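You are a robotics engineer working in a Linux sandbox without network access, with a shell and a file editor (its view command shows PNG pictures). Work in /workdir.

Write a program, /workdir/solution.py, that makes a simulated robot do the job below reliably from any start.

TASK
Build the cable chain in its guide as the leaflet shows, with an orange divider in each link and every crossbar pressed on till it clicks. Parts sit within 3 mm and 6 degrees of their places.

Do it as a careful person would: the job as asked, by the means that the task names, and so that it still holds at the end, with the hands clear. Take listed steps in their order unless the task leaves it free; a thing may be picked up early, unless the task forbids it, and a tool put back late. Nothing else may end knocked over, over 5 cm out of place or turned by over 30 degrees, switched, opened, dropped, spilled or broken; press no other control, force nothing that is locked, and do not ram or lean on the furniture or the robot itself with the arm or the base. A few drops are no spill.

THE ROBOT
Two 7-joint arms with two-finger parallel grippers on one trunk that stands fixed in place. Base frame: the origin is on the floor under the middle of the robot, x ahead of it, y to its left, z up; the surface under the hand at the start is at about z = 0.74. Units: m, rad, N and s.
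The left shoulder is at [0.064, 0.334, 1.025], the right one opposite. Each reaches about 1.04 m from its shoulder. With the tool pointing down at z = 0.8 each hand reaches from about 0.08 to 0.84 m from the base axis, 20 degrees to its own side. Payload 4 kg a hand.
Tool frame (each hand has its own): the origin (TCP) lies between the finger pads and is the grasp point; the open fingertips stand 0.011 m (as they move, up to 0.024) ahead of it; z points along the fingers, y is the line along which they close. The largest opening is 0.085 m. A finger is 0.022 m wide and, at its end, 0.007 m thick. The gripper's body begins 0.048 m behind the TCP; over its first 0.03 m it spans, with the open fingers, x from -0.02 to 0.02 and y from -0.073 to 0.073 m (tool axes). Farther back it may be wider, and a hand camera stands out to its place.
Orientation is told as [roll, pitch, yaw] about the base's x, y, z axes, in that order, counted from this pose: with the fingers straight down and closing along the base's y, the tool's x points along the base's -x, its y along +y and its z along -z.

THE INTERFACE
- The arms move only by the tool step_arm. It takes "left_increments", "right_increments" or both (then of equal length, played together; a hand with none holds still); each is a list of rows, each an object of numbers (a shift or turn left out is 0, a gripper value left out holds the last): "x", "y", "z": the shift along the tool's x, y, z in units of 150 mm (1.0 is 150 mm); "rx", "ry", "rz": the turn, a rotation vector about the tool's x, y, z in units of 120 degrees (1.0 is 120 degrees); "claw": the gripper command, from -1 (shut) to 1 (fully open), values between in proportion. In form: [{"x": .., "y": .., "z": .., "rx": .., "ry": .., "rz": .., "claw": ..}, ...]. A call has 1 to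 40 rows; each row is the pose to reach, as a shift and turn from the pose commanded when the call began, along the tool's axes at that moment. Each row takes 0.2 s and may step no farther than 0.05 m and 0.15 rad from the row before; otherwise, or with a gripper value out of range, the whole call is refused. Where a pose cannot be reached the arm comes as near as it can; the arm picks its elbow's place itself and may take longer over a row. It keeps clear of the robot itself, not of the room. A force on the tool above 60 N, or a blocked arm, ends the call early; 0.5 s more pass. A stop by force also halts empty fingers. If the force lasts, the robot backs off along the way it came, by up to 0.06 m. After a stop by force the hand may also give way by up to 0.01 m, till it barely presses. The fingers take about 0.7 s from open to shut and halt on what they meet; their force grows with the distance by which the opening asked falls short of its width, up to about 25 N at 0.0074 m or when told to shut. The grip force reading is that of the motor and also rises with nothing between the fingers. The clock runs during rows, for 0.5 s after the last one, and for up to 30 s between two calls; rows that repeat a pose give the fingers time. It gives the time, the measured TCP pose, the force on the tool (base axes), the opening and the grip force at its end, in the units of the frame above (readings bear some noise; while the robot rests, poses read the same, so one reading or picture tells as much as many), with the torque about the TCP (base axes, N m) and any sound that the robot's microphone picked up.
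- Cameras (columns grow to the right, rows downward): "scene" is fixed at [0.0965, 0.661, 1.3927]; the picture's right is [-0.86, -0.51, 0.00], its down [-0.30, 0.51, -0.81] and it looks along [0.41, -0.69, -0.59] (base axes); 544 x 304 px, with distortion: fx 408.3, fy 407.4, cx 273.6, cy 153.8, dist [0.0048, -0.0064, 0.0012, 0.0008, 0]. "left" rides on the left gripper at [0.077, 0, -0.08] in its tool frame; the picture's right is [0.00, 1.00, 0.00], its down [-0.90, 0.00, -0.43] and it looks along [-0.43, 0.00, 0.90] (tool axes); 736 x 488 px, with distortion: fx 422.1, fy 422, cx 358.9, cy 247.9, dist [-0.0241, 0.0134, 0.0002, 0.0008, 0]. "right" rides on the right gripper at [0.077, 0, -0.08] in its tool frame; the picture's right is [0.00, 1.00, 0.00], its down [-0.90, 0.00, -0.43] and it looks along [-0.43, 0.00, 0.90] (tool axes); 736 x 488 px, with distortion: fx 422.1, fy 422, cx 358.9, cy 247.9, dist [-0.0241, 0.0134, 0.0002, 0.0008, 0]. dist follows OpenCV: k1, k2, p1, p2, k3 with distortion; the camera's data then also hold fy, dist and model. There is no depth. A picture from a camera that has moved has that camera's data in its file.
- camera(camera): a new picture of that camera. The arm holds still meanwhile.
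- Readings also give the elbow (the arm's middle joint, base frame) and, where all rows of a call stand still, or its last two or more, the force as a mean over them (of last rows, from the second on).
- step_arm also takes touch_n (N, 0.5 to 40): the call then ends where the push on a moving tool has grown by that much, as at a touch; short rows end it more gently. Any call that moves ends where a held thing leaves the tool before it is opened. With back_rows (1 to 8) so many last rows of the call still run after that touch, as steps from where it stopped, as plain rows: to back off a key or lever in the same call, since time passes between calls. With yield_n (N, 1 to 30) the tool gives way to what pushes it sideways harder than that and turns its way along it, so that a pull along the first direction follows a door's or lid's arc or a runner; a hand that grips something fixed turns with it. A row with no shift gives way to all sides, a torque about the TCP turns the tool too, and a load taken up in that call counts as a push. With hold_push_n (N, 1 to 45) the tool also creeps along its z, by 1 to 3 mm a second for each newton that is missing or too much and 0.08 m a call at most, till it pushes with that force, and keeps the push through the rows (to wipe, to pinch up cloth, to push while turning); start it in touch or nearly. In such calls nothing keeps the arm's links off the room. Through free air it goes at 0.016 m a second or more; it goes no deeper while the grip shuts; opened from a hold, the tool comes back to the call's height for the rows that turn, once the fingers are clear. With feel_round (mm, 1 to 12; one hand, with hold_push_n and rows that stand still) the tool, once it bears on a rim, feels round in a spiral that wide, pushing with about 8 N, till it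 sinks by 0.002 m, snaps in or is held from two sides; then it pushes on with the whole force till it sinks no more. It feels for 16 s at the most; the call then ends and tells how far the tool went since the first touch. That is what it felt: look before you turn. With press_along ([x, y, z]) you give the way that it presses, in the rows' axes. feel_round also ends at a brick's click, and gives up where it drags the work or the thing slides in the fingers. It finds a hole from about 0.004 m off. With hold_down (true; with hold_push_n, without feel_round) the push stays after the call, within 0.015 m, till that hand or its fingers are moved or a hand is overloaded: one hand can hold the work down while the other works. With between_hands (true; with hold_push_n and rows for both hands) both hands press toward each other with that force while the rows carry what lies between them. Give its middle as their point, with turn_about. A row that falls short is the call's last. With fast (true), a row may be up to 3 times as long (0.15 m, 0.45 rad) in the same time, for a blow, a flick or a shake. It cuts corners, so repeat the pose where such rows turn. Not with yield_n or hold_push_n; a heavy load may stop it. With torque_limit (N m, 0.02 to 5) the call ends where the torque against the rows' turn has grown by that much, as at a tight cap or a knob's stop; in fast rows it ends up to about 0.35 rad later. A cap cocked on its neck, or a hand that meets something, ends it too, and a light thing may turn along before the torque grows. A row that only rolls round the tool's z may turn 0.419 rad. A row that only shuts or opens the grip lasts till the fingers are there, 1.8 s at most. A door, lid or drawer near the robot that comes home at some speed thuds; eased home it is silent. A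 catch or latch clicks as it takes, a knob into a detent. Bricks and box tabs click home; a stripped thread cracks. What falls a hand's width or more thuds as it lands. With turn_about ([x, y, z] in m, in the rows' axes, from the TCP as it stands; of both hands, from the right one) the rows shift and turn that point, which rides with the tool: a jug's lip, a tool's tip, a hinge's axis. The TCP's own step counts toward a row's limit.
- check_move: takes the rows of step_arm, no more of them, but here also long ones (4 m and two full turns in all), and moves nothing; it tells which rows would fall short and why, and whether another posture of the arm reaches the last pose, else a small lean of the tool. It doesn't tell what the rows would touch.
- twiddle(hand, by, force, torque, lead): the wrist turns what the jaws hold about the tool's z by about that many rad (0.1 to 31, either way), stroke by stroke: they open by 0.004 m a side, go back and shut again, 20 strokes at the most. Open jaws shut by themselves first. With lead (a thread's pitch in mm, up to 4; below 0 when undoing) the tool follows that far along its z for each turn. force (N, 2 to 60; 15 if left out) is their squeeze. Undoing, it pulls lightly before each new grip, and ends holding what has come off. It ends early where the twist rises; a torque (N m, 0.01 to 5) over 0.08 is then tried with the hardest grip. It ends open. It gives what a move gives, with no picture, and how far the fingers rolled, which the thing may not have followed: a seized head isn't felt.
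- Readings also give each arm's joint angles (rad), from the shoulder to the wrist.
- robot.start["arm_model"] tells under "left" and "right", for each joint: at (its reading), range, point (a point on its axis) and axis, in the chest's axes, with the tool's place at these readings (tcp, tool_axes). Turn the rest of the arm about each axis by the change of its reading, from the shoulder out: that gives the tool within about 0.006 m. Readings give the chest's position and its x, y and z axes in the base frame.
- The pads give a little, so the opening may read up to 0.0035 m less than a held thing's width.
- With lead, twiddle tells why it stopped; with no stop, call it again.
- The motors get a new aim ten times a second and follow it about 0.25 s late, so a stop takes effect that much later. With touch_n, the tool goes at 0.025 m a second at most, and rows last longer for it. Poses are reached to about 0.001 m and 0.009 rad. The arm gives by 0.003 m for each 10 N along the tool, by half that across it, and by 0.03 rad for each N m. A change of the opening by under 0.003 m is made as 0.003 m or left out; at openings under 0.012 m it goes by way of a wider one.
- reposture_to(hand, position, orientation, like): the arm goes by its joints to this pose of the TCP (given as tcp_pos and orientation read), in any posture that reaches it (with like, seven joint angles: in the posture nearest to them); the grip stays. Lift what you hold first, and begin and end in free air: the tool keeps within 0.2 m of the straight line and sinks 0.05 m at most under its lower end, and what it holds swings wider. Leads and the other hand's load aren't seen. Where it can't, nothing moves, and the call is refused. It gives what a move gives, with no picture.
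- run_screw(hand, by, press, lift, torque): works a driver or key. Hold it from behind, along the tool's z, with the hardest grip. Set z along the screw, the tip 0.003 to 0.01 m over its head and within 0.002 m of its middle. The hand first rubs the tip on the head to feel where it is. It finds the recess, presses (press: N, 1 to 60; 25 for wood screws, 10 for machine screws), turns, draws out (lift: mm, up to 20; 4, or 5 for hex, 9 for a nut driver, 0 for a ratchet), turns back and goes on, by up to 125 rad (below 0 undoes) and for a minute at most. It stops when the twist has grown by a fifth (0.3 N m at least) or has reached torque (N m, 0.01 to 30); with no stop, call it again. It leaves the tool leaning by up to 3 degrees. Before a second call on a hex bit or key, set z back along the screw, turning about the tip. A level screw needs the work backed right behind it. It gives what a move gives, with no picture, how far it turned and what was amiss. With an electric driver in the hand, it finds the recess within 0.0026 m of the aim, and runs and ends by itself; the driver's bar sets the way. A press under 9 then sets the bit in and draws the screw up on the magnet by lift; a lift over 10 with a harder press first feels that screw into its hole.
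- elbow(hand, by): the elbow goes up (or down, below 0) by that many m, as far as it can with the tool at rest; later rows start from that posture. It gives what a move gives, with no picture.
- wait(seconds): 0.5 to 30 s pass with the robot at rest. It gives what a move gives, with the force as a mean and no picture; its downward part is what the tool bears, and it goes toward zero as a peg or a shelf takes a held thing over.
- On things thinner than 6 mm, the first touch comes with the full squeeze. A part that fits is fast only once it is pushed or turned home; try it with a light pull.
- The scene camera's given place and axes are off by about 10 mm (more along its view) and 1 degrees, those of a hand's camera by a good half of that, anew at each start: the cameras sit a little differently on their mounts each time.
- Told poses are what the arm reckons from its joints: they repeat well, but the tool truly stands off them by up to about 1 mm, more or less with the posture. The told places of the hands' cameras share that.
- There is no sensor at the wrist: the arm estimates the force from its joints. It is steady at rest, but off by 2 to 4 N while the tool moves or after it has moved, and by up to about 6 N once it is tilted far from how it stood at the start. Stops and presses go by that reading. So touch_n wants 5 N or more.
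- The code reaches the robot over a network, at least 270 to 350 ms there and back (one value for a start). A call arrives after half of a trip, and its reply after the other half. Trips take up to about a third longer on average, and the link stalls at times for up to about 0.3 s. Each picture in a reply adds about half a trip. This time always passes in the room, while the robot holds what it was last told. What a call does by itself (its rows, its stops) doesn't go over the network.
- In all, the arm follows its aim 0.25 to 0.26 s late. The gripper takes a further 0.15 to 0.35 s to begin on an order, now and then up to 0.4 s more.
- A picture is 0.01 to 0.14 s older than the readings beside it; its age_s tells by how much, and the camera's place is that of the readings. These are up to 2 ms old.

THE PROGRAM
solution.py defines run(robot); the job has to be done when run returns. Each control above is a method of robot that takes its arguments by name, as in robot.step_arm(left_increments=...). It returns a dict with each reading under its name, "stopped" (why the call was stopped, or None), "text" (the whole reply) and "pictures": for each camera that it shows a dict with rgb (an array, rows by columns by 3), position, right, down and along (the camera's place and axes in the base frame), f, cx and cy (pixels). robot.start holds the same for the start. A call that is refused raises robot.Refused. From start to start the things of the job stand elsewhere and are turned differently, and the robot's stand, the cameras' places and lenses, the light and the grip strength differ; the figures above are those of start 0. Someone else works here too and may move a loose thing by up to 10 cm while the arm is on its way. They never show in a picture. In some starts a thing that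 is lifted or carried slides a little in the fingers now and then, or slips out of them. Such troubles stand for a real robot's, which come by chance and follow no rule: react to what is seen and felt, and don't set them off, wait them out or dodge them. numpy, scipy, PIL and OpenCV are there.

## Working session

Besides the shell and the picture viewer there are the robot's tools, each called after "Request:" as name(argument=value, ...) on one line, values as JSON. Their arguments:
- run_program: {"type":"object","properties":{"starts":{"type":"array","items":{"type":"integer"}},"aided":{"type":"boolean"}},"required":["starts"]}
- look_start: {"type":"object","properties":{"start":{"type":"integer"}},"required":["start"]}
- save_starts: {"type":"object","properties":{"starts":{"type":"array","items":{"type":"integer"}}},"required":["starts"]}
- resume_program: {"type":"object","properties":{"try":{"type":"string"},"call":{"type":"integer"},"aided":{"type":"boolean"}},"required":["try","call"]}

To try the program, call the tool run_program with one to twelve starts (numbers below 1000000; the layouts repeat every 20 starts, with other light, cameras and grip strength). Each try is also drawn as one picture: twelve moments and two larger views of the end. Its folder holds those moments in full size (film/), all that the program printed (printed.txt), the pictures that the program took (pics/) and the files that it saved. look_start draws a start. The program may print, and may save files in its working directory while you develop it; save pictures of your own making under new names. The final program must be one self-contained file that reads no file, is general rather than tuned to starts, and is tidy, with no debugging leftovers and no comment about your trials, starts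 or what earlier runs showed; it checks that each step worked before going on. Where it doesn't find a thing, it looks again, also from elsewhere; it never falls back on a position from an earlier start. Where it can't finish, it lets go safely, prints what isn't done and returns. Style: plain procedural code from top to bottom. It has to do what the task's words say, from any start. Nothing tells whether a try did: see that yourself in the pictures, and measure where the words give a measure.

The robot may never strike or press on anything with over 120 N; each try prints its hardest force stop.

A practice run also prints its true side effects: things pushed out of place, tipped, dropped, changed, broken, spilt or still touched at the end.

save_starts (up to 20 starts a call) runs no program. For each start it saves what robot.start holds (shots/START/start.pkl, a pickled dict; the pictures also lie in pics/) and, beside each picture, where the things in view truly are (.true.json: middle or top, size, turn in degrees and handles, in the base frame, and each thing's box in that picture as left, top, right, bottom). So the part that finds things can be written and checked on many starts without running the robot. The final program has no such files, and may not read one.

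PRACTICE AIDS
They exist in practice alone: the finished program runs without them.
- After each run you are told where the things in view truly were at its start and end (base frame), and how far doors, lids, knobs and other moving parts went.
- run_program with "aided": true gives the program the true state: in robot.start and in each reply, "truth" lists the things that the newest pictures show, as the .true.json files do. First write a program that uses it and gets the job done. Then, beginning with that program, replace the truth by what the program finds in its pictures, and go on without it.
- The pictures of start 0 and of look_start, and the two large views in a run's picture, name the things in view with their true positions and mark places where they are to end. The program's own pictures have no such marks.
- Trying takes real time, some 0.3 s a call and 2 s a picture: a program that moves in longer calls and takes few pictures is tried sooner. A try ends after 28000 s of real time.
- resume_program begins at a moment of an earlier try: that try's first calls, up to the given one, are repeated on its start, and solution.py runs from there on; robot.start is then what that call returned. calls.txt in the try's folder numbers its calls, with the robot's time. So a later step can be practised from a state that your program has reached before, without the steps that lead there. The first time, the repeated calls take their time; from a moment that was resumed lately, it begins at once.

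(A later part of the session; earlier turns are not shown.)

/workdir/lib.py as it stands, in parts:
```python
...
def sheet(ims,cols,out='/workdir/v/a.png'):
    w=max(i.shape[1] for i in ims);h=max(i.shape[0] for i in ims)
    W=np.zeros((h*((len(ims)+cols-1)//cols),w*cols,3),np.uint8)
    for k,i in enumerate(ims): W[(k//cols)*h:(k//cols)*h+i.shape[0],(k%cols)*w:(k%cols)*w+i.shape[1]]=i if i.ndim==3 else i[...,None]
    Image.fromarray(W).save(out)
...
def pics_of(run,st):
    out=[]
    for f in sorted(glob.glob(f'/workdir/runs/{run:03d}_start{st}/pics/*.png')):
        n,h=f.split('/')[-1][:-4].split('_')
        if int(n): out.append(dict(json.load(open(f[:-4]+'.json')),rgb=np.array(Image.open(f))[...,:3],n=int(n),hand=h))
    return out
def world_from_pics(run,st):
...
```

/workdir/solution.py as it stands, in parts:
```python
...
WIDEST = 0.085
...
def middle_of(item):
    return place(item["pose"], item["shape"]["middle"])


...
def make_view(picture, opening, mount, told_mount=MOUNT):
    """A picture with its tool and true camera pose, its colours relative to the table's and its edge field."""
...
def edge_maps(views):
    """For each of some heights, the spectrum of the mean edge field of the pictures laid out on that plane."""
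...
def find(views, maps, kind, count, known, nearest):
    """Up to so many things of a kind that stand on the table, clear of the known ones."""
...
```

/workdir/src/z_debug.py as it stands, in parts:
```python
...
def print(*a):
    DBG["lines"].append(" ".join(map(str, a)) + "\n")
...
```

View /workdir/v/a.png

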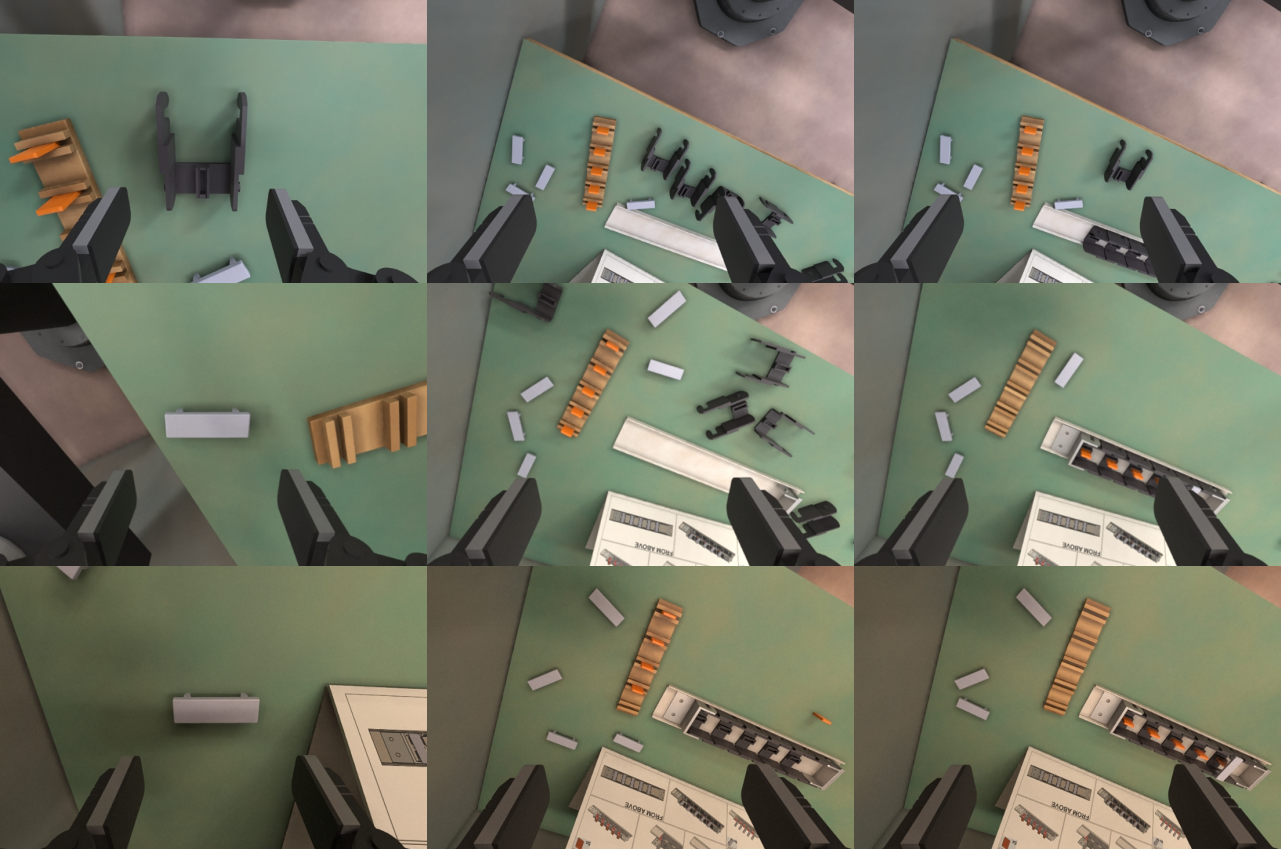

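Request:
run_program(starts=[2020,2021,2022,2023,2024,2025,2026,2027,2028,2029])

```text
start 2020: the program ran to its end; ended at 979 s after 377 calls; force stops 0; side effects: none; picture: runs/039_start2020/film.png
truly, at the start (base frame, m): chain link middle [0.363, 0.195, 0.757], turned 132.0 degrees; divider middle [0.351, -0.282, 0.763], turned -88.0 degrees; chain link middle [0.363, 0.075, 0.757], turned 166.0 degrees; divider middle [0.393, -0.281, 0.763], turned -88.0 degrees; chain link middle [0.375, -0.011, 0.757], turned 175.0 degrees; divider middle [0.435, -0.28, 0.763], turned -88.0 degrees; chain link middle [0.336, -0.105, 0.757], turned 18.0 degrees; divider middle [0.477, -0.279, 0.763], turned -88.0 degrees; chain link middle [0.374, -0.2, 0.757], turned -179.0 degrees; divider middle [0.519, -0.278, 0.763], turned -88.0 degrees; end bracket middle [0.591, 0.291, 0.757], turned 142.0 degrees; crossbar middle [0.273, -0.245, 0.747], turned 1.0 degrees; crossbar middle [0.468, -0.383, 0.747], turned -87.0 degrees; crossbar middle [0.619, -0.299, 0.747], turned 36.0 degrees; crossbar middle [0.352, -0.397, 0.747], turned -161.0 degrees; crossbar middle [0.586, -0.372, 0.747], turned -111.0 degrees
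truly, at the end (base frame, m): chain link middle [0.503, 0.112, 0.761], turned -90.0 degrees; divider middle [0.504, -0.138, 0.763], turned -90.0 degrees; chain link middle [0.503, 0.057, 0.761], turned -90.0 degrees; divider middle [0.504, -0.082, 0.763], turned -90.0 degrees; chain link middle [0.504, 0.001, 0.761], turned -90.0 degrees; divider middle [0.504, -0.027, 0.763], turned -90.0 degrees; chain link middle [0.504, -0.055, 0.761], turned -90.0 degrees; divider middle [0.503, 0.029, 0.763], turned -90.0 degrees; chain link middle [0.504, -0.111, 0.761], turned -90.0 degrees; divider middle [0.503, 0.085, 0.763], turned -90.0 degrees; end bracket middle [0.503, -0.16, 0.761], turned -90.0 degrees; crossbar middle [0.503, 0.084, 0.776], turned -90.0 degrees; crossbar middle [0.504, -0.083, 0.776], turned -90.0 degrees; crossbar middle [0.503, 0.029, 0.776], turned 90.0 degrees; crossbar middle [0.504, -0.139, 0.776], turned -90.0 degrees; crossbar middle [0.504, -0.027, 0.776], turned -90.0 degrees
end bracket 1: the left arm was stopped: stopped in row 5 (left hand): the held thing left the tool; the commanded pose is now the measured one
The chain is built.

start 2021: the program ran to its end; ended at 1342 s after 509 calls; force stops 0; side effects: none; picture: runs/039_start2021/film.png
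truly, at the start (base frame, m): chain link middle [0.527, 0.176, 0.757], turned 133.0 degrees; divider middle [0.506, -0.388, 0.763], turned -88.0 degrees; chain link middle [0.784, 0.081, 0.757], turned -79.0 degrees; divider middle [0.548, -0.387, 0.763], turned -88.0 degrees; chain link middle [0.526, -0.151, 0.757], turned 50.0 degrees; divider middle [0.59, -0.385, 0.763], turned -88.0 degrees; chain link middle [0.527, -0.021, 0.757], turned -163.0 degrees; divider middle [0.632, -0.384, 0.763], turned -88.0 degrees; chain link middle [0.561, -0.271, 0.757], turned -18.0 degrees; divider middle [0.674, -0.382, 0.763], turned -88.0 degrees; end bracket middle [0.698, 0.247, 0.757], turned -160.0 degrees; crossbar middle [0.567, -0.462, 0.747], turned 86.0 degrees; crossbar middle [0.473, -0.529, 0.747], turned -165.0 degrees; crossbar middle [0.737, -0.406, 0.747], turned -157.0 degrees; crossbar middle [0.653, -0.275, 0.748], turned -18.0 degrees; crossbar middle [0.9, -0.516, 0.747], turned 54.0 degrees
truly, at the end (base frame, m): chain link middle [0.703, 0.012, 0.761], turned -90.0 degrees; divider middle [0.704, -0.24, 0.763], turned -90.0 degrees; chain link middle [0.704, -0.044, 0.761], turned -90.0 degrees; divider middle [0.704, -0.184, 0.763], turned -90.0 degrees; chain link middle [0.704, -0.156, 0.761], turned -90.0 degrees; divider middle [0.704, -0.128, 0.763], turned -90.0 degrees; chain link middle [0.704, -0.1, 0.761], turned -90.0 degrees; divider middle [0.704, -0.071, 0.763], turned -90.0 degrees; chain link middle [0.704, -0.212, 0.761], turned -90.0 degrees; divider middle [0.704, -0.015, 0.763], turned -90.0 degrees; end bracket middle [0.704, -0.262, 0.761], turned -90.0 degrees; crossbar middle [0.704, -0.128, 0.776], turned 90.0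 degrees; crossbar middle [0.704, -0.184, 0.776], turned -90.0 degrees; crossbar middle [0.704, -0.072, 0.776], turned -90.0 degrees; crossbar middle [0.704, -0.016, 0.776], turned 90.0 degrees; crossbar middle [0.704, -0.24, 0.776], turned 90.0 degrees
truly, parts that move: brown mailer right front ear turns from 90 (shut) to 0 (open) degrees: -0 at the start, -0 to -0 on the way, -0 at the end; brown mailer right inner wall turns from 90 (shut) to 0 (open) degrees: 0 at the start, 0 to 0 on the way, 0 at the end; brown mailer right lid wing turns from 90 (shut) to 0 (open) degrees: 0 at the start, 0 to 0 on the way, 0 at the end; brown mailer right wall top turns from 90 (shut) to 0 (open) degrees: 0 at the start, 0 to 0 on the way, 0 at the end; brown mailer right outer wall turns from 90 (shut) to 0 (open) degrees: -0 at the start, -0 to -0 on the way, -0 at the end
end bracket 1: the right arm was stopped: stopped in row 9 (right hand): the held thing left the tool; the commanded pose is now the measured one
The chain is built.

start 2022: the program ran to its end; ended at 1144 s after 423 calls; force stops 0; side effects: none; picture: runs/039_start2022/film.png
truly, at the start (base frame, m): chain link middle [0.408, 0.205, 0.757], turned -69.0 degrees; divider middle [0.503, -0.316, 0.763], turned -77.0 degrees; chain link middle [0.431, 0.088, 0.757], turned -3.0 degrees; divider middle [0.544, -0.307, 0.763], turned -77.0 degrees; chain link middle [0.436, -0.006, 0.757], turned -176.0 degrees; divider middle [0.585, -0.297, 0.763], turned -77.0 degrees; chain link middle [0.472, -0.095, 0.757], turned 168.0 degrees; divider middle [0.626, -0.287, 0.763], turned -77.0 degrees; chain link middle [0.409, -0.231, 0.757], turned 160.0 degrees; divider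 middle [0.667, -0.278, 0.763], turned -77.0 degrees; end bracket middle [0.516, 0.18, 0.757], turned 96.0 degrees; crossbar middle [0.399, -0.396, 0.747], turned -137.0 degrees; crossbar middle [0.619, -0.397, 0.747], turned 50.0 degrees; crossbar middle [0.661, -0.201, 0.748], turned -123.0 degrees; crossbar middle [0.771, -0.398, 0.747], turned 103.0 degrees; crossbar middle [0.467, -0.416, 0.747], turned -14.0 degrees
truly, at the end (base frame, m): chain link middle [0.603, 0.112, 0.761], turned -90.0 degrees; divider middle [0.604, -0.141, 0.763], turned -90.0 degrees; chain link middle [0.604, -0.057, 0.761], turned -90.0 degrees; divider middle [0.604, -0.085, 0.763], turned -90.0 degrees; chain link middle [0.604, -0.113, 0.761], turned -90.0 degrees; divider middle [0.604, -0.029, 0.763], turned -90.0 degrees; chain link middle [0.604, 0.056, 0.761], turned -90.0 degrees; divider middle [0.604, 0.028, 0.763], turned -90.0 degrees; chain link middle [0.604, -0.001, 0.761], turned -90.0 degrees; divider middle [0.604, 0.084, 0.763], turned -90.0 degrees; end bracket middle [0.604, -0.163, 0.761], turned -90.0 degrees; crossbar middle [0.604, 0.028, 0.776], turned -90.0 degrees; crossbar middle [0.604, -0.029, 0.776], turned 90.0 degrees; crossbar middle [0.604, 0.084, 0.776], turned -90.0 degrees; crossbar middle [0.604, -0.085, 0.776], turned 90.0 degrees; crossbar middle [0.604, -0.141, 0.776], turned -90.0 degrees
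link 2: the fingers met something on the way down to the link
The chain is built.

start 2023: the program ran to its end; ended at 864 s after 328 calls; force stops 0; side effects: none; picture: runs/039_start2023/film.png
truly, at the start (base frame, m): chain link middle [0.562, 0.286, 0.757], turned -180.0 degrees; divider middle [0.398, -0.284, 0.763], turned -101.0 degrees; chain link middle [0.584, 0.043, 0.757], turned 95.0 degrees; divider middle [0.439, -0.292, 0.763], turned -101.0 degrees; chain link middle [0.403, 0.109, 0.757], turned 178.0 degrees; divider middle [0.48, -0.3, 0.763], turned -101.0 degrees; chain link middle [0.378, 0.015, 0.757], turned 5.0 degrees; divider middle [0.521, -0.309, 0.763], turned -101.0 degrees; chain link middle [0.398, -0.407, 0.757], turned -88.0 degrees; divider middle [0.562, -0.317, 0.763], turned -101.0 degrees; end bracket middle [0.394, 0.24, 0.757], turned -161.0 degrees; crossbar middle [0.29, -0.394, 0.747], turned 105.0 degrees; crossbar middle [0.659, -0.352, 0.747], turned 155.0 degrees; crossbar middle [0.423, -0.072, 0.747], turned -156.0 degrees; crossbar middle [0.314, -0.106, 0.747], turned 66.0 degrees; crossbar middle [0.565, -0.403, 0.747], turned 82.0 degrees
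truly, at the end (base frame, m): chain link middle [0.504, 0.112, 0.761], turned -90.0 degrees; divider middle [0.504, 0.084, 0.763], turned -90.0 degrees; chain link middle [0.504, 0.0, 0.761], turned -90.0 degrees; divider middle [0.504, 0.028, 0.763], turned -90.0 degrees; chain link middle [0.504, 0.056, 0.761], turned -90.0 degrees; divider middle [0.504, -0.028, 0.763], turned -90.0 degrees; chain link middle [0.504, -0.055, 0.761], turned -90.0 degrees; divider middle [0.504, -0.083, 0.763], turned -90.0 degrees; chain link middle [0.504, -0.111, 0.761], turned -90.0 degrees; divider middle [0.504, -0.139, 0.763], turned -90.0 degrees; end bracket middle [0.504, -0.161, 0.761], turned -90.0 degrees; crossbar middle [0.504, -0.139, 0.776], turned -90.0 degrees; crossbar middle [0.504, -0.028, 0.776], turned 90.0 degrees; crossbar middle [0.504, 0.084, 0.776], turned -90.0 degrees; crossbar middle [0.504, 0.028, 0.776], turned 90.0 degrees; crossbar middle [0.504, -0.083, 0.776], turned 90.0 degrees
The chain is built.

start 2024: the program ran to its end; ended at 811 s after 339 calls; force stops 0; side effects: none; picture: runs/039_start2024/film.png
truly, at the start (base frame, m): chain link middle [0.488, 0.13, 0.757], turned 122.0 degrees; divider middle [0.503, -0.323, 0.763], turned -95.0 degrees; chain link middle [0.512, -0.157, 0.757], turned -78.0 degrees; divider middle [0.544, -0.326, 0.763], turned -95.0 degrees; chain link middle [0.549, -0.033, 0.757], turned -3.0 degrees; divider middle [0.586, -0.33, 0.763], turned -95.0 degrees; chain link middle [0.429, -0.146, 0.757], turned -92.0 degrees; divider middle [0.628, -0.333, 0.763], turned -95.0 degrees; chain link middle [0.496, -0.256, 0.757], turned -178.0 degrees; divider middle [0.67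, -0.337, 0.763], turned -95.0 degrees; end bracket middle [0.689, 0.199, 0.757], turned -4.0 degrees; crossbar middle [0.427, -0.353, 0.747], turned 23.0 degrees; crossbar middle [0.581, -0.209, 0.747], turned -168.0 degrees; crossbar middle [0.532, -0.477, 0.747], turned -157.0 degrees; crossbar middle [0.823, -0.471, 0.747], turned -63.0 degrees; crossbar middle [0.651, -0.425, 0.747], turned 129.0 degrees
truly, at the end (base frame, m): chain link middle [0.653, 0.062, 0.761], turned -90.0 degrees; divider middle [0.654, 0.034, 0.763], turned -90.0 degrees; chain link middle [0.654, -0.107, 0.761], turned -90.0 degrees; divider middle [0.654, -0.022, 0.763], turned -90.0 degrees; chain link middle [0.654, 0.006, 0.761], turned -90.0 degrees; divider middle [0.654, -0.078, 0.763], turned -90.0 degrees; chain link middle [0.654, -0.051, 0.761], turned -90.0 degrees; divider middle [0.654, -0.135, 0.763], turned -90.0 degrees; chain link middle [0.654, -0.163, 0.761], turned -90.0 degrees; divider middle [0.654, -0.191, 0.763], turned -90.0 degrees; end bracket middle [0.654, -0.213, 0.761], turned -90.0 degrees; crossbar middle [0.654, -0.022, 0.776], turned 90.0 degrees; crossbar middle [0.654, 0.034, 0.776], turned -90.0 degrees; crossbar middle [0.654, -0.191, 0.776], turned -90.0 degrees; crossbar middle [0.654, -0.135, 0.776], turned -90.0 degrees; crossbar middle [0.654, -0.079, 0.776], turned 90.0 degrees
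The chain is built.

start 2025: the program ran to its end; ended at 1463 s after 528 calls; force stops 0; side effects: none; picture: runs/039_start2025/film.png
truly, at the start (base frame, m): chain link middle [0.529, 0.082, 0.757], turned 100.0 degrees; divider middle [0.517, -0.272, 0.763], turned -87.0 degrees; chain link middle [0.567, 0.276, 0.757], turned 77.0 degrees; divider middle [0.559, -0.27, 0.763], turned -87.0 degrees; chain link middle [0.502, -0.024, 0.757], turned 174.0 degrees; divider middle [0.601, -0.268, 0.763], turned -87.0 degrees; chain link middle [0.472, -0.132, 0.757], turned 132.0 degrees; divider middle [0.643, -0.266, 0.763], turned -87.0 degrees; chain link middle [0.72, 0.04, 0.757], turned 99.0 degrees; divider middle [0.685, -0.264, 0.763], turned -87.0 degrees; end bracket middle [0.779, 0.255, 0.757], turned -151.0 degrees; crossbar middle [0.62, -0.353, 0.747], turned 68.0 degrees; crossbar middle [0.448, -0.294, 0.747], turned 21.0 degrees; crossbar middle [0.482, -0.399, 0.747], turned -33.0 degrees; crossbar middle [0.745, -0.398, 0.747], turned -52.0 degrees; crossbar middle [0.735, -0.187, 0.747], turned 162.0 degrees
truly, at the end (base frame, m): chain link middle [0.654, 0.0, 0.761], turned -90.0 degrees; divider middle [0.654, -0.14, 0.763], turned -90.0 degrees; chain link middle [0.654, 0.056, 0.761], turned -90.0 degrees; divider middle [0.654, -0.084, 0.763], turned -90.0 degrees; chain link middle [0.654, -0.056, 0.761], turned -90.0 degrees; divider middle [0.654, -0.028, 0.763], turned -90.0 degrees; chain link middle [0.654, -0.112, 0.761], turned -90.0 degrees; divider middle [0.654, 0.028, 0.763], turned -90.0 degrees; chain link middle [0.653, 0.112, 0.761], turned -90.0 degrees; divider middle [0.654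, 0.085, 0.763], turned -89.0 degrees; end bracket middle [0.654, -0.162, 0.761], turned -90.0 degrees; crossbar middle [0.654, -0.028, 0.776], turned 90.0 degrees; crossbar middle [0.654, 0.028, 0.776], turned 90.0 degrees; crossbar middle [0.654, -0.14, 0.776], turned -90.0 degrees; crossbar middle [0.654, -0.084, 0.776], turned -90.0 degrees; crossbar middle [0.654, 0.084, 0.776], turned -90.0 degrees
link 2: the left arm was stopped: stopped in row 3 (left hand): the held thing left the tool; the commanded pose is now the measured one
not found: link
divider 4: the right arm was stopped: stopped in row 5 (right hand): the held thing left the tool; the commanded pose is now the measured one
The chain is built.

start 2026: the program ran to its end; ended at 776 s after 315 calls; force stops 0; side effects: none; picture: runs/039_start2026/film.png
truly, at the start (base frame, m): chain link middle [0.415, 0.139, 0.757], turned -36.0 degrees; divider middle [0.463, -0.346, 0.763], turned -82.0 degrees; chain link middle [0.443, 0.27, 0.757], turned 107.0 degrees; divider middle [0.505, -0.34, 0.763], turned -82.0 degrees; chain link middle [0.419, -0.027, 0.757], turned 124.0 degrees; divider middle [0.547, -0.334, 0.763], turned -82.0 degrees; chain link middle [0.463, -0.162, 0.757], turned 91.0 degrees; divider middle [0.588, -0.329, 0.763], turned -82.0 degrees; chain link middle [0.363, -0.257, 0.757], turned -162.0 degrees; divider middle [0.63, -0.323, 0.763], turned -82.0 degrees; end bracket middle [0.62, 0.245, 0.757], turned 35.0 degrees; crossbar middle [0.348, -0.342, 0.747], turned -55.0 degrees; crossbar middle [0.495, -0.417, 0.747], turned -122.0 degrees; crossbar middle [0.654, -0.415, 0.747], turned 142.0 degrees; crossbar middle [0.557, -0.484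, 0.747], turned -112.0 degrees; crossbar middle [0.633, -0.158, 0.747], turned 92.0 degrees
truly, at the end (base frame, m): chain link middle [0.554, 0.006, 0.761], turned -90.0 degrees; divider middle [0.553, -0.191, 0.763], turned -90.0 degrees; chain link middle [0.553, 0.062, 0.761], turned -90.0 degrees; divider middle [0.553, -0.135, 0.763], turned -90.0 degrees; chain link middle [0.554, -0.05, 0.761], turned -90.0 degrees; divider middle [0.554, -0.079, 0.763], turned -90.0 degrees; chain link middle [0.553, -0.107, 0.761], turned -90.0 degrees; divider middle [0.554, -0.022, 0.763], turned -90.0 degrees; chain link middle [0.553, -0.163, 0.761], turned -90.0 degrees; divider middle [0.554, 0.034, 0.763], turned -90.0 degrees; end bracket middle [0.553, -0.213, 0.761], turned -90.0 degrees; crossbar middle [0.554, -0.022, 0.776], turned -90.0 degrees; crossbar middle [0.553, -0.135, 0.776], turned -90.0 degrees; crossbar middle [0.553, -0.078, 0.776], turned 90.0 degrees; crossbar middle [0.553, -0.191, 0.776], turned -90.0 degrees; crossbar middle [0.554, 0.034, 0.776], turned 90.0 degrees
The chain is built.

start 2027: the program ran to its end; ended at 1088 s after 416 calls; force stops 0; side effects: none; picture: runs/039_start2027/film.png
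truly, at the start (base frame, m): chain link middle [0.584, 0.159, 0.757], turned 103.0 degrees; divider middle [0.434, -0.374, 0.763], turned -92.0 degrees; chain link middle [0.45, -0.043, 0.757], turned 136.0 degrees; divider middle [0.476, -0.376, 0.763], turned -92.0 degrees; chain link middle [0.464, 0.076, 0.757], turned -153.0 degrees; divider middle [0.518, -0.378, 0.763], turned -92.0 degrees; chain link middle [0.467, -0.179, 0.757], turned -30.0 degrees; divider middle [0.56, -0.379, 0.763], turned -92.0 degrees; chain link middle [0.471, -0.276, 0.757], turned -179.0 degrees; divider middle [0.602, -0.381, 0.763], turned -92.0 degrees; end bracket middle [0.703, 0.14, 0.757], turned -75.0 degrees; crossbar middle [0.438, -0.501, 0.747], turned -142.0 degrees; crossbar middle [0.721, -0.314, 0.747], turned 33.0 degrees; crossbar middle [0.531, -0.461, 0.747], turned 145.0 degrees; crossbar middle [0.585, -0.109, 0.747], turned -175.0 degrees; crossbar middle [0.653, -0.454, 0.747], turned -104.0 degrees
truly, at the end (base frame, m): chain link middle [0.653, 0.012, 0.761], turned -90.0 degrees; divider middle [0.654, -0.017, 0.763], turned -90.0 degrees; chain link middle [0.654, -0.101, 0.761], turned -90.0 degrees; divider middle [0.654, -0.072, 0.763], turned -90.0 degrees; chain link middle [0.654, -0.045, 0.761], turned -90.0 degrees; divider middle [0.654, -0.129, 0.763], turned -90.0 degrees; chain link middle [0.654, -0.157, 0.761], turned -90.0 degrees; divider middle [0.654, -0.185, 0.763], turned -90.0 degrees; chain link middle [0.654, -0.213, 0.761], turned -90.0 degrees; divider middle [0.654, -0.241, 0.763], turned -90.0 degrees; end bracket middle [0.653, -0.263, 0.761], turned -91.0 degrees; crossbar middle [0.654, -0.241, 0.776], turned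 -90.0 degrees; crossbar middle [0.654, -0.073, 0.776], turned 90.0 degrees; crossbar middle [0.654, -0.185, 0.776], turned 90.0 degrees; crossbar middle [0.653, -0.016, 0.776], turned -90.0 degrees; crossbar middle [0.654, -0.129, 0.776], turned -90.0 degrees
truly, parts that move: brown mailer right front ear turns from 90 (shut) to 0 (open) degrees: -0 at the start, -0 to -0 on the way, -0 at the end; brown mailer right inner wall turns from 90 (shut) to 0 (open) degrees: 0 at the start, 0 to 0 on the way, 0 at the end
link 1: the left arm was stopped: stopped in row 10 (left hand): the held thing left the tool; the commanded pose is now the measured one
not found: link
The chain is built.

start 2028: the program ran to its end; ended at 1100 s after 427 calls; force stops 0; side effects: none; picture: runs/039_start2028/film.png
truly, at the start (base frame, m): chain link middle [0.507, 0.195, 0.757], turned 56.0 degrees; divider middle [0.493, -0.322, 0.763], turned -90.0 degrees; chain link middle [0.536, 0.04, 0.757], turned 3.0 degrees; divider middle [0.535, -0.322, 0.763], turned -90.0 degrees; chain link middle [0.5, -0.052, 0.757], turned -174.0 degrees; divider middle [0.577, -0.323, 0.763], turned -90.0 degrees; chain link middle [0.508, -0.154, 0.757], turned -175.0 degrees; divider middle [0.619, -0.323, 0.763], turned -90.0 degrees; chain link middle [0.557, -0.256, 0.757], turned 179.0 degrees; divider middle [0.661, -0.323, 0.763], turned -90.0 degrees; end bracket middle [0.622, 0.211, 0.757], turned -122.0 degrees; crossbar middle [0.672, -0.386, 0.747], turned -126.0 degrees; crossbar middle [0.824, -0.362, 0.747], turned 130.0 degrees; crossbar middle [0.428, -0.337, 0.747], turned -21.0 degrees; crossbar middle [0.57, -0.401, 0.747], turned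 -178.0 degrees; crossbar middle [0.761, -0.316, 0.747], turned -162.0 degrees
truly, at the end (base frame, m): chain link middle [0.653, 0.062, 0.761], turned -90.0 degrees; divider middle [0.654, 0.034, 0.763], turned -90.0 degrees; chain link middle [0.654, 0.006, 0.761], turned -90.0 degrees; divider middle [0.654, -0.022, 0.763], turned -90.0 degrees; chain link middle [0.654, -0.05, 0.761], turned -90.0 degrees; divider middle [0.654, -0.079, 0.763], turned -90.0 degrees; chain link middle [0.654, -0.106, 0.761], turned -90.0 degrees; divider middle [0.654, -0.135, 0.763], turned -90.0 degrees; chain link middle [0.654, -0.163, 0.761], turned -90.0 degrees; divider middle [0.654, -0.191, 0.763], turned -90.0 degrees; end bracket middle [0.654, -0.213, 0.761], turned -90.0 degrees; crossbar middle [0.654, -0.134, 0.776], turned -90.0 degrees; crossbar middle [0.654, -0.078, 0.776], turned -90.0 degrees; crossbar middle [0.654, -0.022, 0.776], turned -90.0 degrees; crossbar middle [0.654, -0.191, 0.776], turned -90.0 degrees; crossbar middle [0.654, 0.034, 0.776], turned -90.0 degrees
truly, parts that move: brown mailer right inner wall turns from 90 (shut) to 0 (open) degrees: 0 at the start, 0 to 0 on the way, 0 at the end
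link 2: the link is not in the fingers
end bracket 1: the right arm was stopped: stopped in row 6 (right hand): the held thing left the tool; the commanded pose is now the measured one
The chain is built.

start 2029: the program ran to its end; ended at 1025 s after 404 calls; force stops 0; side effects: none; picture: runs/039_start2029/film.png
truly, at the start (base frame, m): chain link middle [0.45, 0.241, 0.757], turned -37.0 degrees; divider middle [0.463, -0.274, 0.763], turned -88.0 degrees; chain link middle [0.484, 0.08, 0.757], turned 148.0 degrees; divider middle [0.505, -0.273, 0.763], turned -88.0 degrees; chain link middle [0.463, -0.015, 0.757], turned 178.0 degrees; divider middle [0.547, -0.271, 0.763], turned -88.0 degrees; chain link middle [0.397, -0.102, 0.757], turned 170.0 degrees; divider middle [0.589, -0.269, 0.763], turned -88.0 degrees; chain link middle [0.465, -0.202, 0.757], turned 178.0 degrees; divider middle [0.631, -0.268, 0.763], turned -88.0 degrees; end bracket middle [0.702, 0.325, 0.757], turned 167.0 degrees; crossbar middle [0.375, -0.197, 0.747], turned 23.0 degrees; crossbar middle [0.824, -0.412, 0.747], turned 48.0 degrees; crossbar middle [0.486, -0.407, 0.747], turned -62.0 degrees; crossbar middle [0.696, -0.25, 0.747], turned 6.0 degrees; crossbar middle [0.388, -0.35, 0.747], turned -17.0 degrees
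truly, at the end (base frame, m): chain link middle [0.603, 0.112, 0.761], turned -90.0 degrees; divider middle [0.604, -0.085, 0.763], turned -90.0 degrees; chain link middle [0.604, 0.056, 0.761], turned -90.0 degrees; divider middle [0.604, -0.028, 0.763], turned -90.0 degrees; chain link middle [0.604, 0.0, 0.761], turned -90.0 degrees; divider middle [0.604, -0.141, 0.763], turned -90.0 degrees; chain link middle [0.604, -0.057, 0.761], turned -90.0 degrees; divider middle [0.604, 0.028, 0.763], turned -90.0 degrees; chain link middle [0.604, -0.113, 0.761], turned -90.0 degrees; divider middle [0.604, 0.084, 0.763], turned -90.0 degrees; end bracket middle [0.604, -0.163, 0.761], turned -90.0 degrees; crossbar middle [0.604, 0.084, 0.776], turned 90.0 degrees; crossbar middle [0.604, -0.141, 0.776], turned 90.0 degrees; crossbar middle [0.604, -0.085, 0.776], turned -90.0 degrees; crossbar middle [0.604, 0.028, 0.776], turned 90.0 degrees; crossbar middle [0.604, -0.028, 0.776], turned -90.0 degrees
truly, parts that move: brown mailer right inner wall turns from 90 (shut) to 0 (open) degrees: 0 at the start, 0 to 0 on the way, 0 at the end
divider 3: the right arm was stopped: stopped in row 12 (right hand): the held thing left the tool; the commanded pose is now the measured one
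The chain is built.
```

```bash
cd /workdir; cat > t57.py <<'EOF'
from lib import *
ims=[]
for st in (2025,2027):
    P=pics_of(39,st)
    print(st,' '.join(f"{p['n']}{p['hand'][0]}{'^' if p['position'][2]>1.0 else ''}" for p in P[11:55]))
    hi=[i for i,p in enumerate(P) if i>=11 and p['position'][2]>1.0]
    low=[p for i,p in enumerate(P) if hi[0]<i<hi[21]+6 and p['position'][2]<=1.0]
    for p in [P[hi[0]],P[hi[3]],P[hi[5]]]+low[:3]: ims.append(cv2.resize(p['rgb'],None,fx=0.58,fy=0.58,interpolation=cv2.INTER_AREA))
sheet(ims,3)
EOF
python t57.py
```

```text
2025 49l 59l 67l 73l 94l^ 96l^ 99l^ 102l^ 104l^ 106l^ 111r^ 113r^ 115r^ 118r^ 121r^ 127l 129l 131l 134l 139l^ 141l^ 144l^ 147l^ 149l^ 151l^ 155r^ 158r^ 160r^ 162r^ 165r^ 171l 173l 175l 177l 182l 189l 195l 200l 207l 214l 218r 226r 232r 237r
2027 49l 69l^ 71l^ 75l^ 77l^ 79l^ 82l^ 86r^ 89r^ 91r^ 93r^ 97r^ 103l 105l 108l 110l 117l^ 119l^ 123l^ 125l^ 127l^ 129l^ 134r^ 136r^ 138r^ 141r^ 144r^ 150l 152l 154l 156l 162l 170l 176l 181r 187r 194r 198r 206r 212r 218r 224r 235r 239r
```

View /workdir/v/a.png

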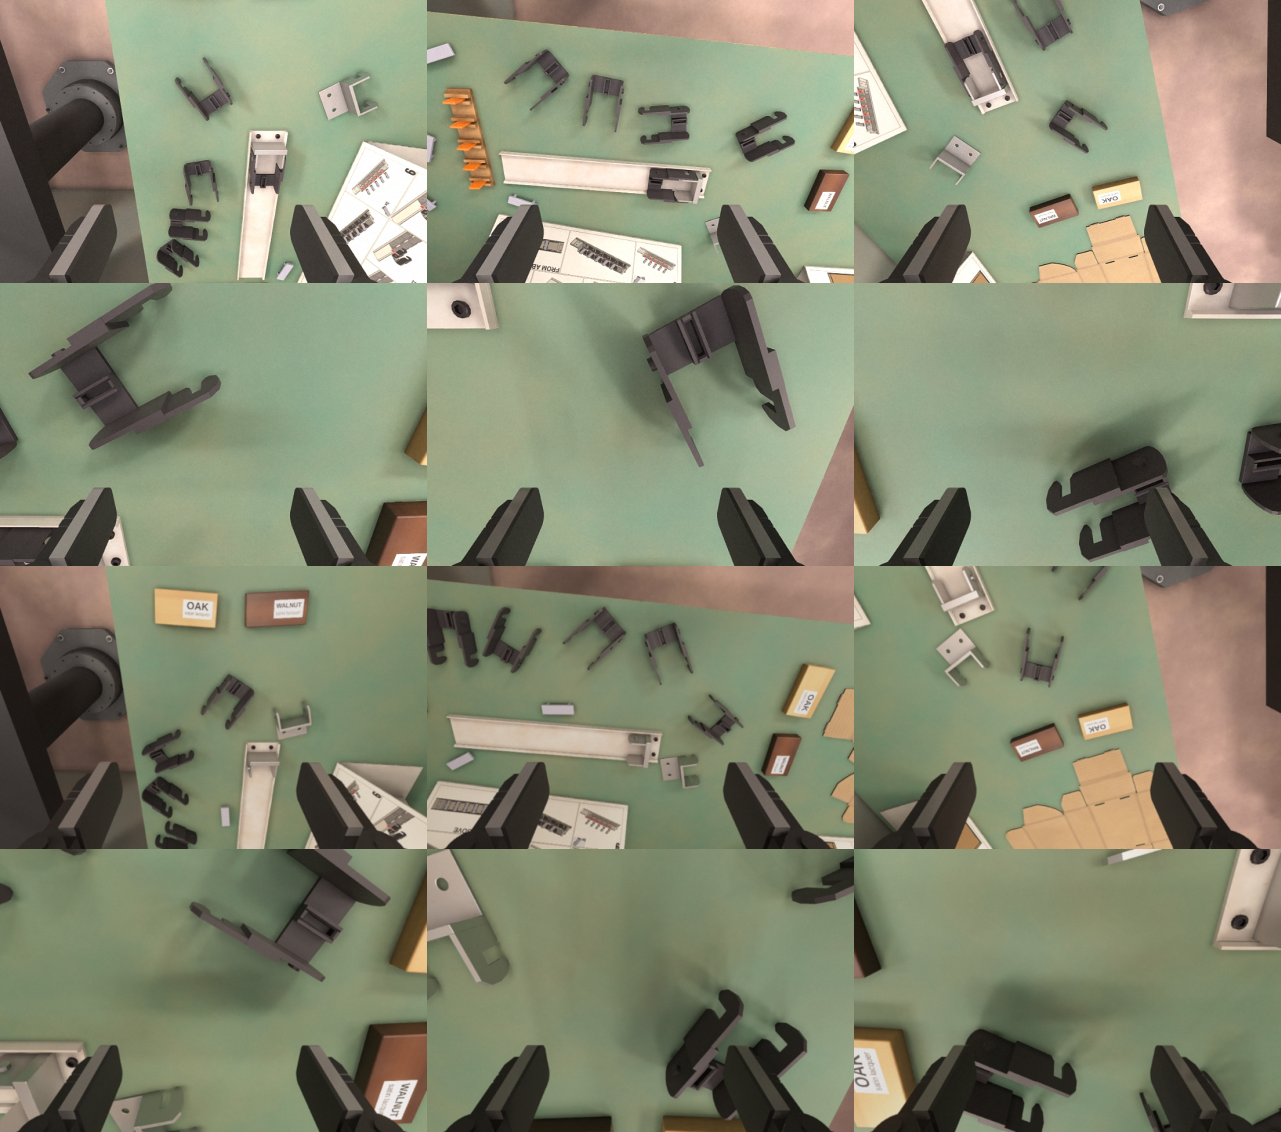

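Request:
save_starts(starts=[2025,2027])

```text
shots/2025: start.pkl, pics/000_scene.true.json, pics/000_right.true.json, pics/000_left.true.json
shots/2027: start.pkl, pics/000_scene.true.json, pics/000_right.true.json, pics/000_left.true.json
```

```bash
cd /workdir; cat > t58.py <<'EOF'
from lib import *
st=int(sys.argv[1]); cell=world_from_pics(39,st); P=pics_of(39,st)
hi=[p for i,p in enumerate(P) if i>=11 and p['position'][2]>1.0]
for k in (0,1):
    V=[make_view(p,WIDEST,cell['mounts'][p['hand']],cell['told'][p['hand']]) for p in hi[11*k:11*k+11]]
    F=find(V,edge_maps(V),'link',5,[t for t in cell['things'] if t['kind'] in('guide','leaflet','rack')],cell['edge'])
    print(st,'look round',k+1,[middle_of(t)[:2].round(3).tolist() for t in F if t['pose'][1,3]>0.12])
EOF
python t58.py 2025 & python t58.py 2027; wait; cmp solution.py keep_038.py && echo same
```

```text
2027 look round 1 [[0.58, 0.189]]
2027 look round 2 [[0.515, 0.234]]
2025 look round 1 [[0.541, 0.262]]
2025 look round 2 [[0.494, 0.214]]
same
```

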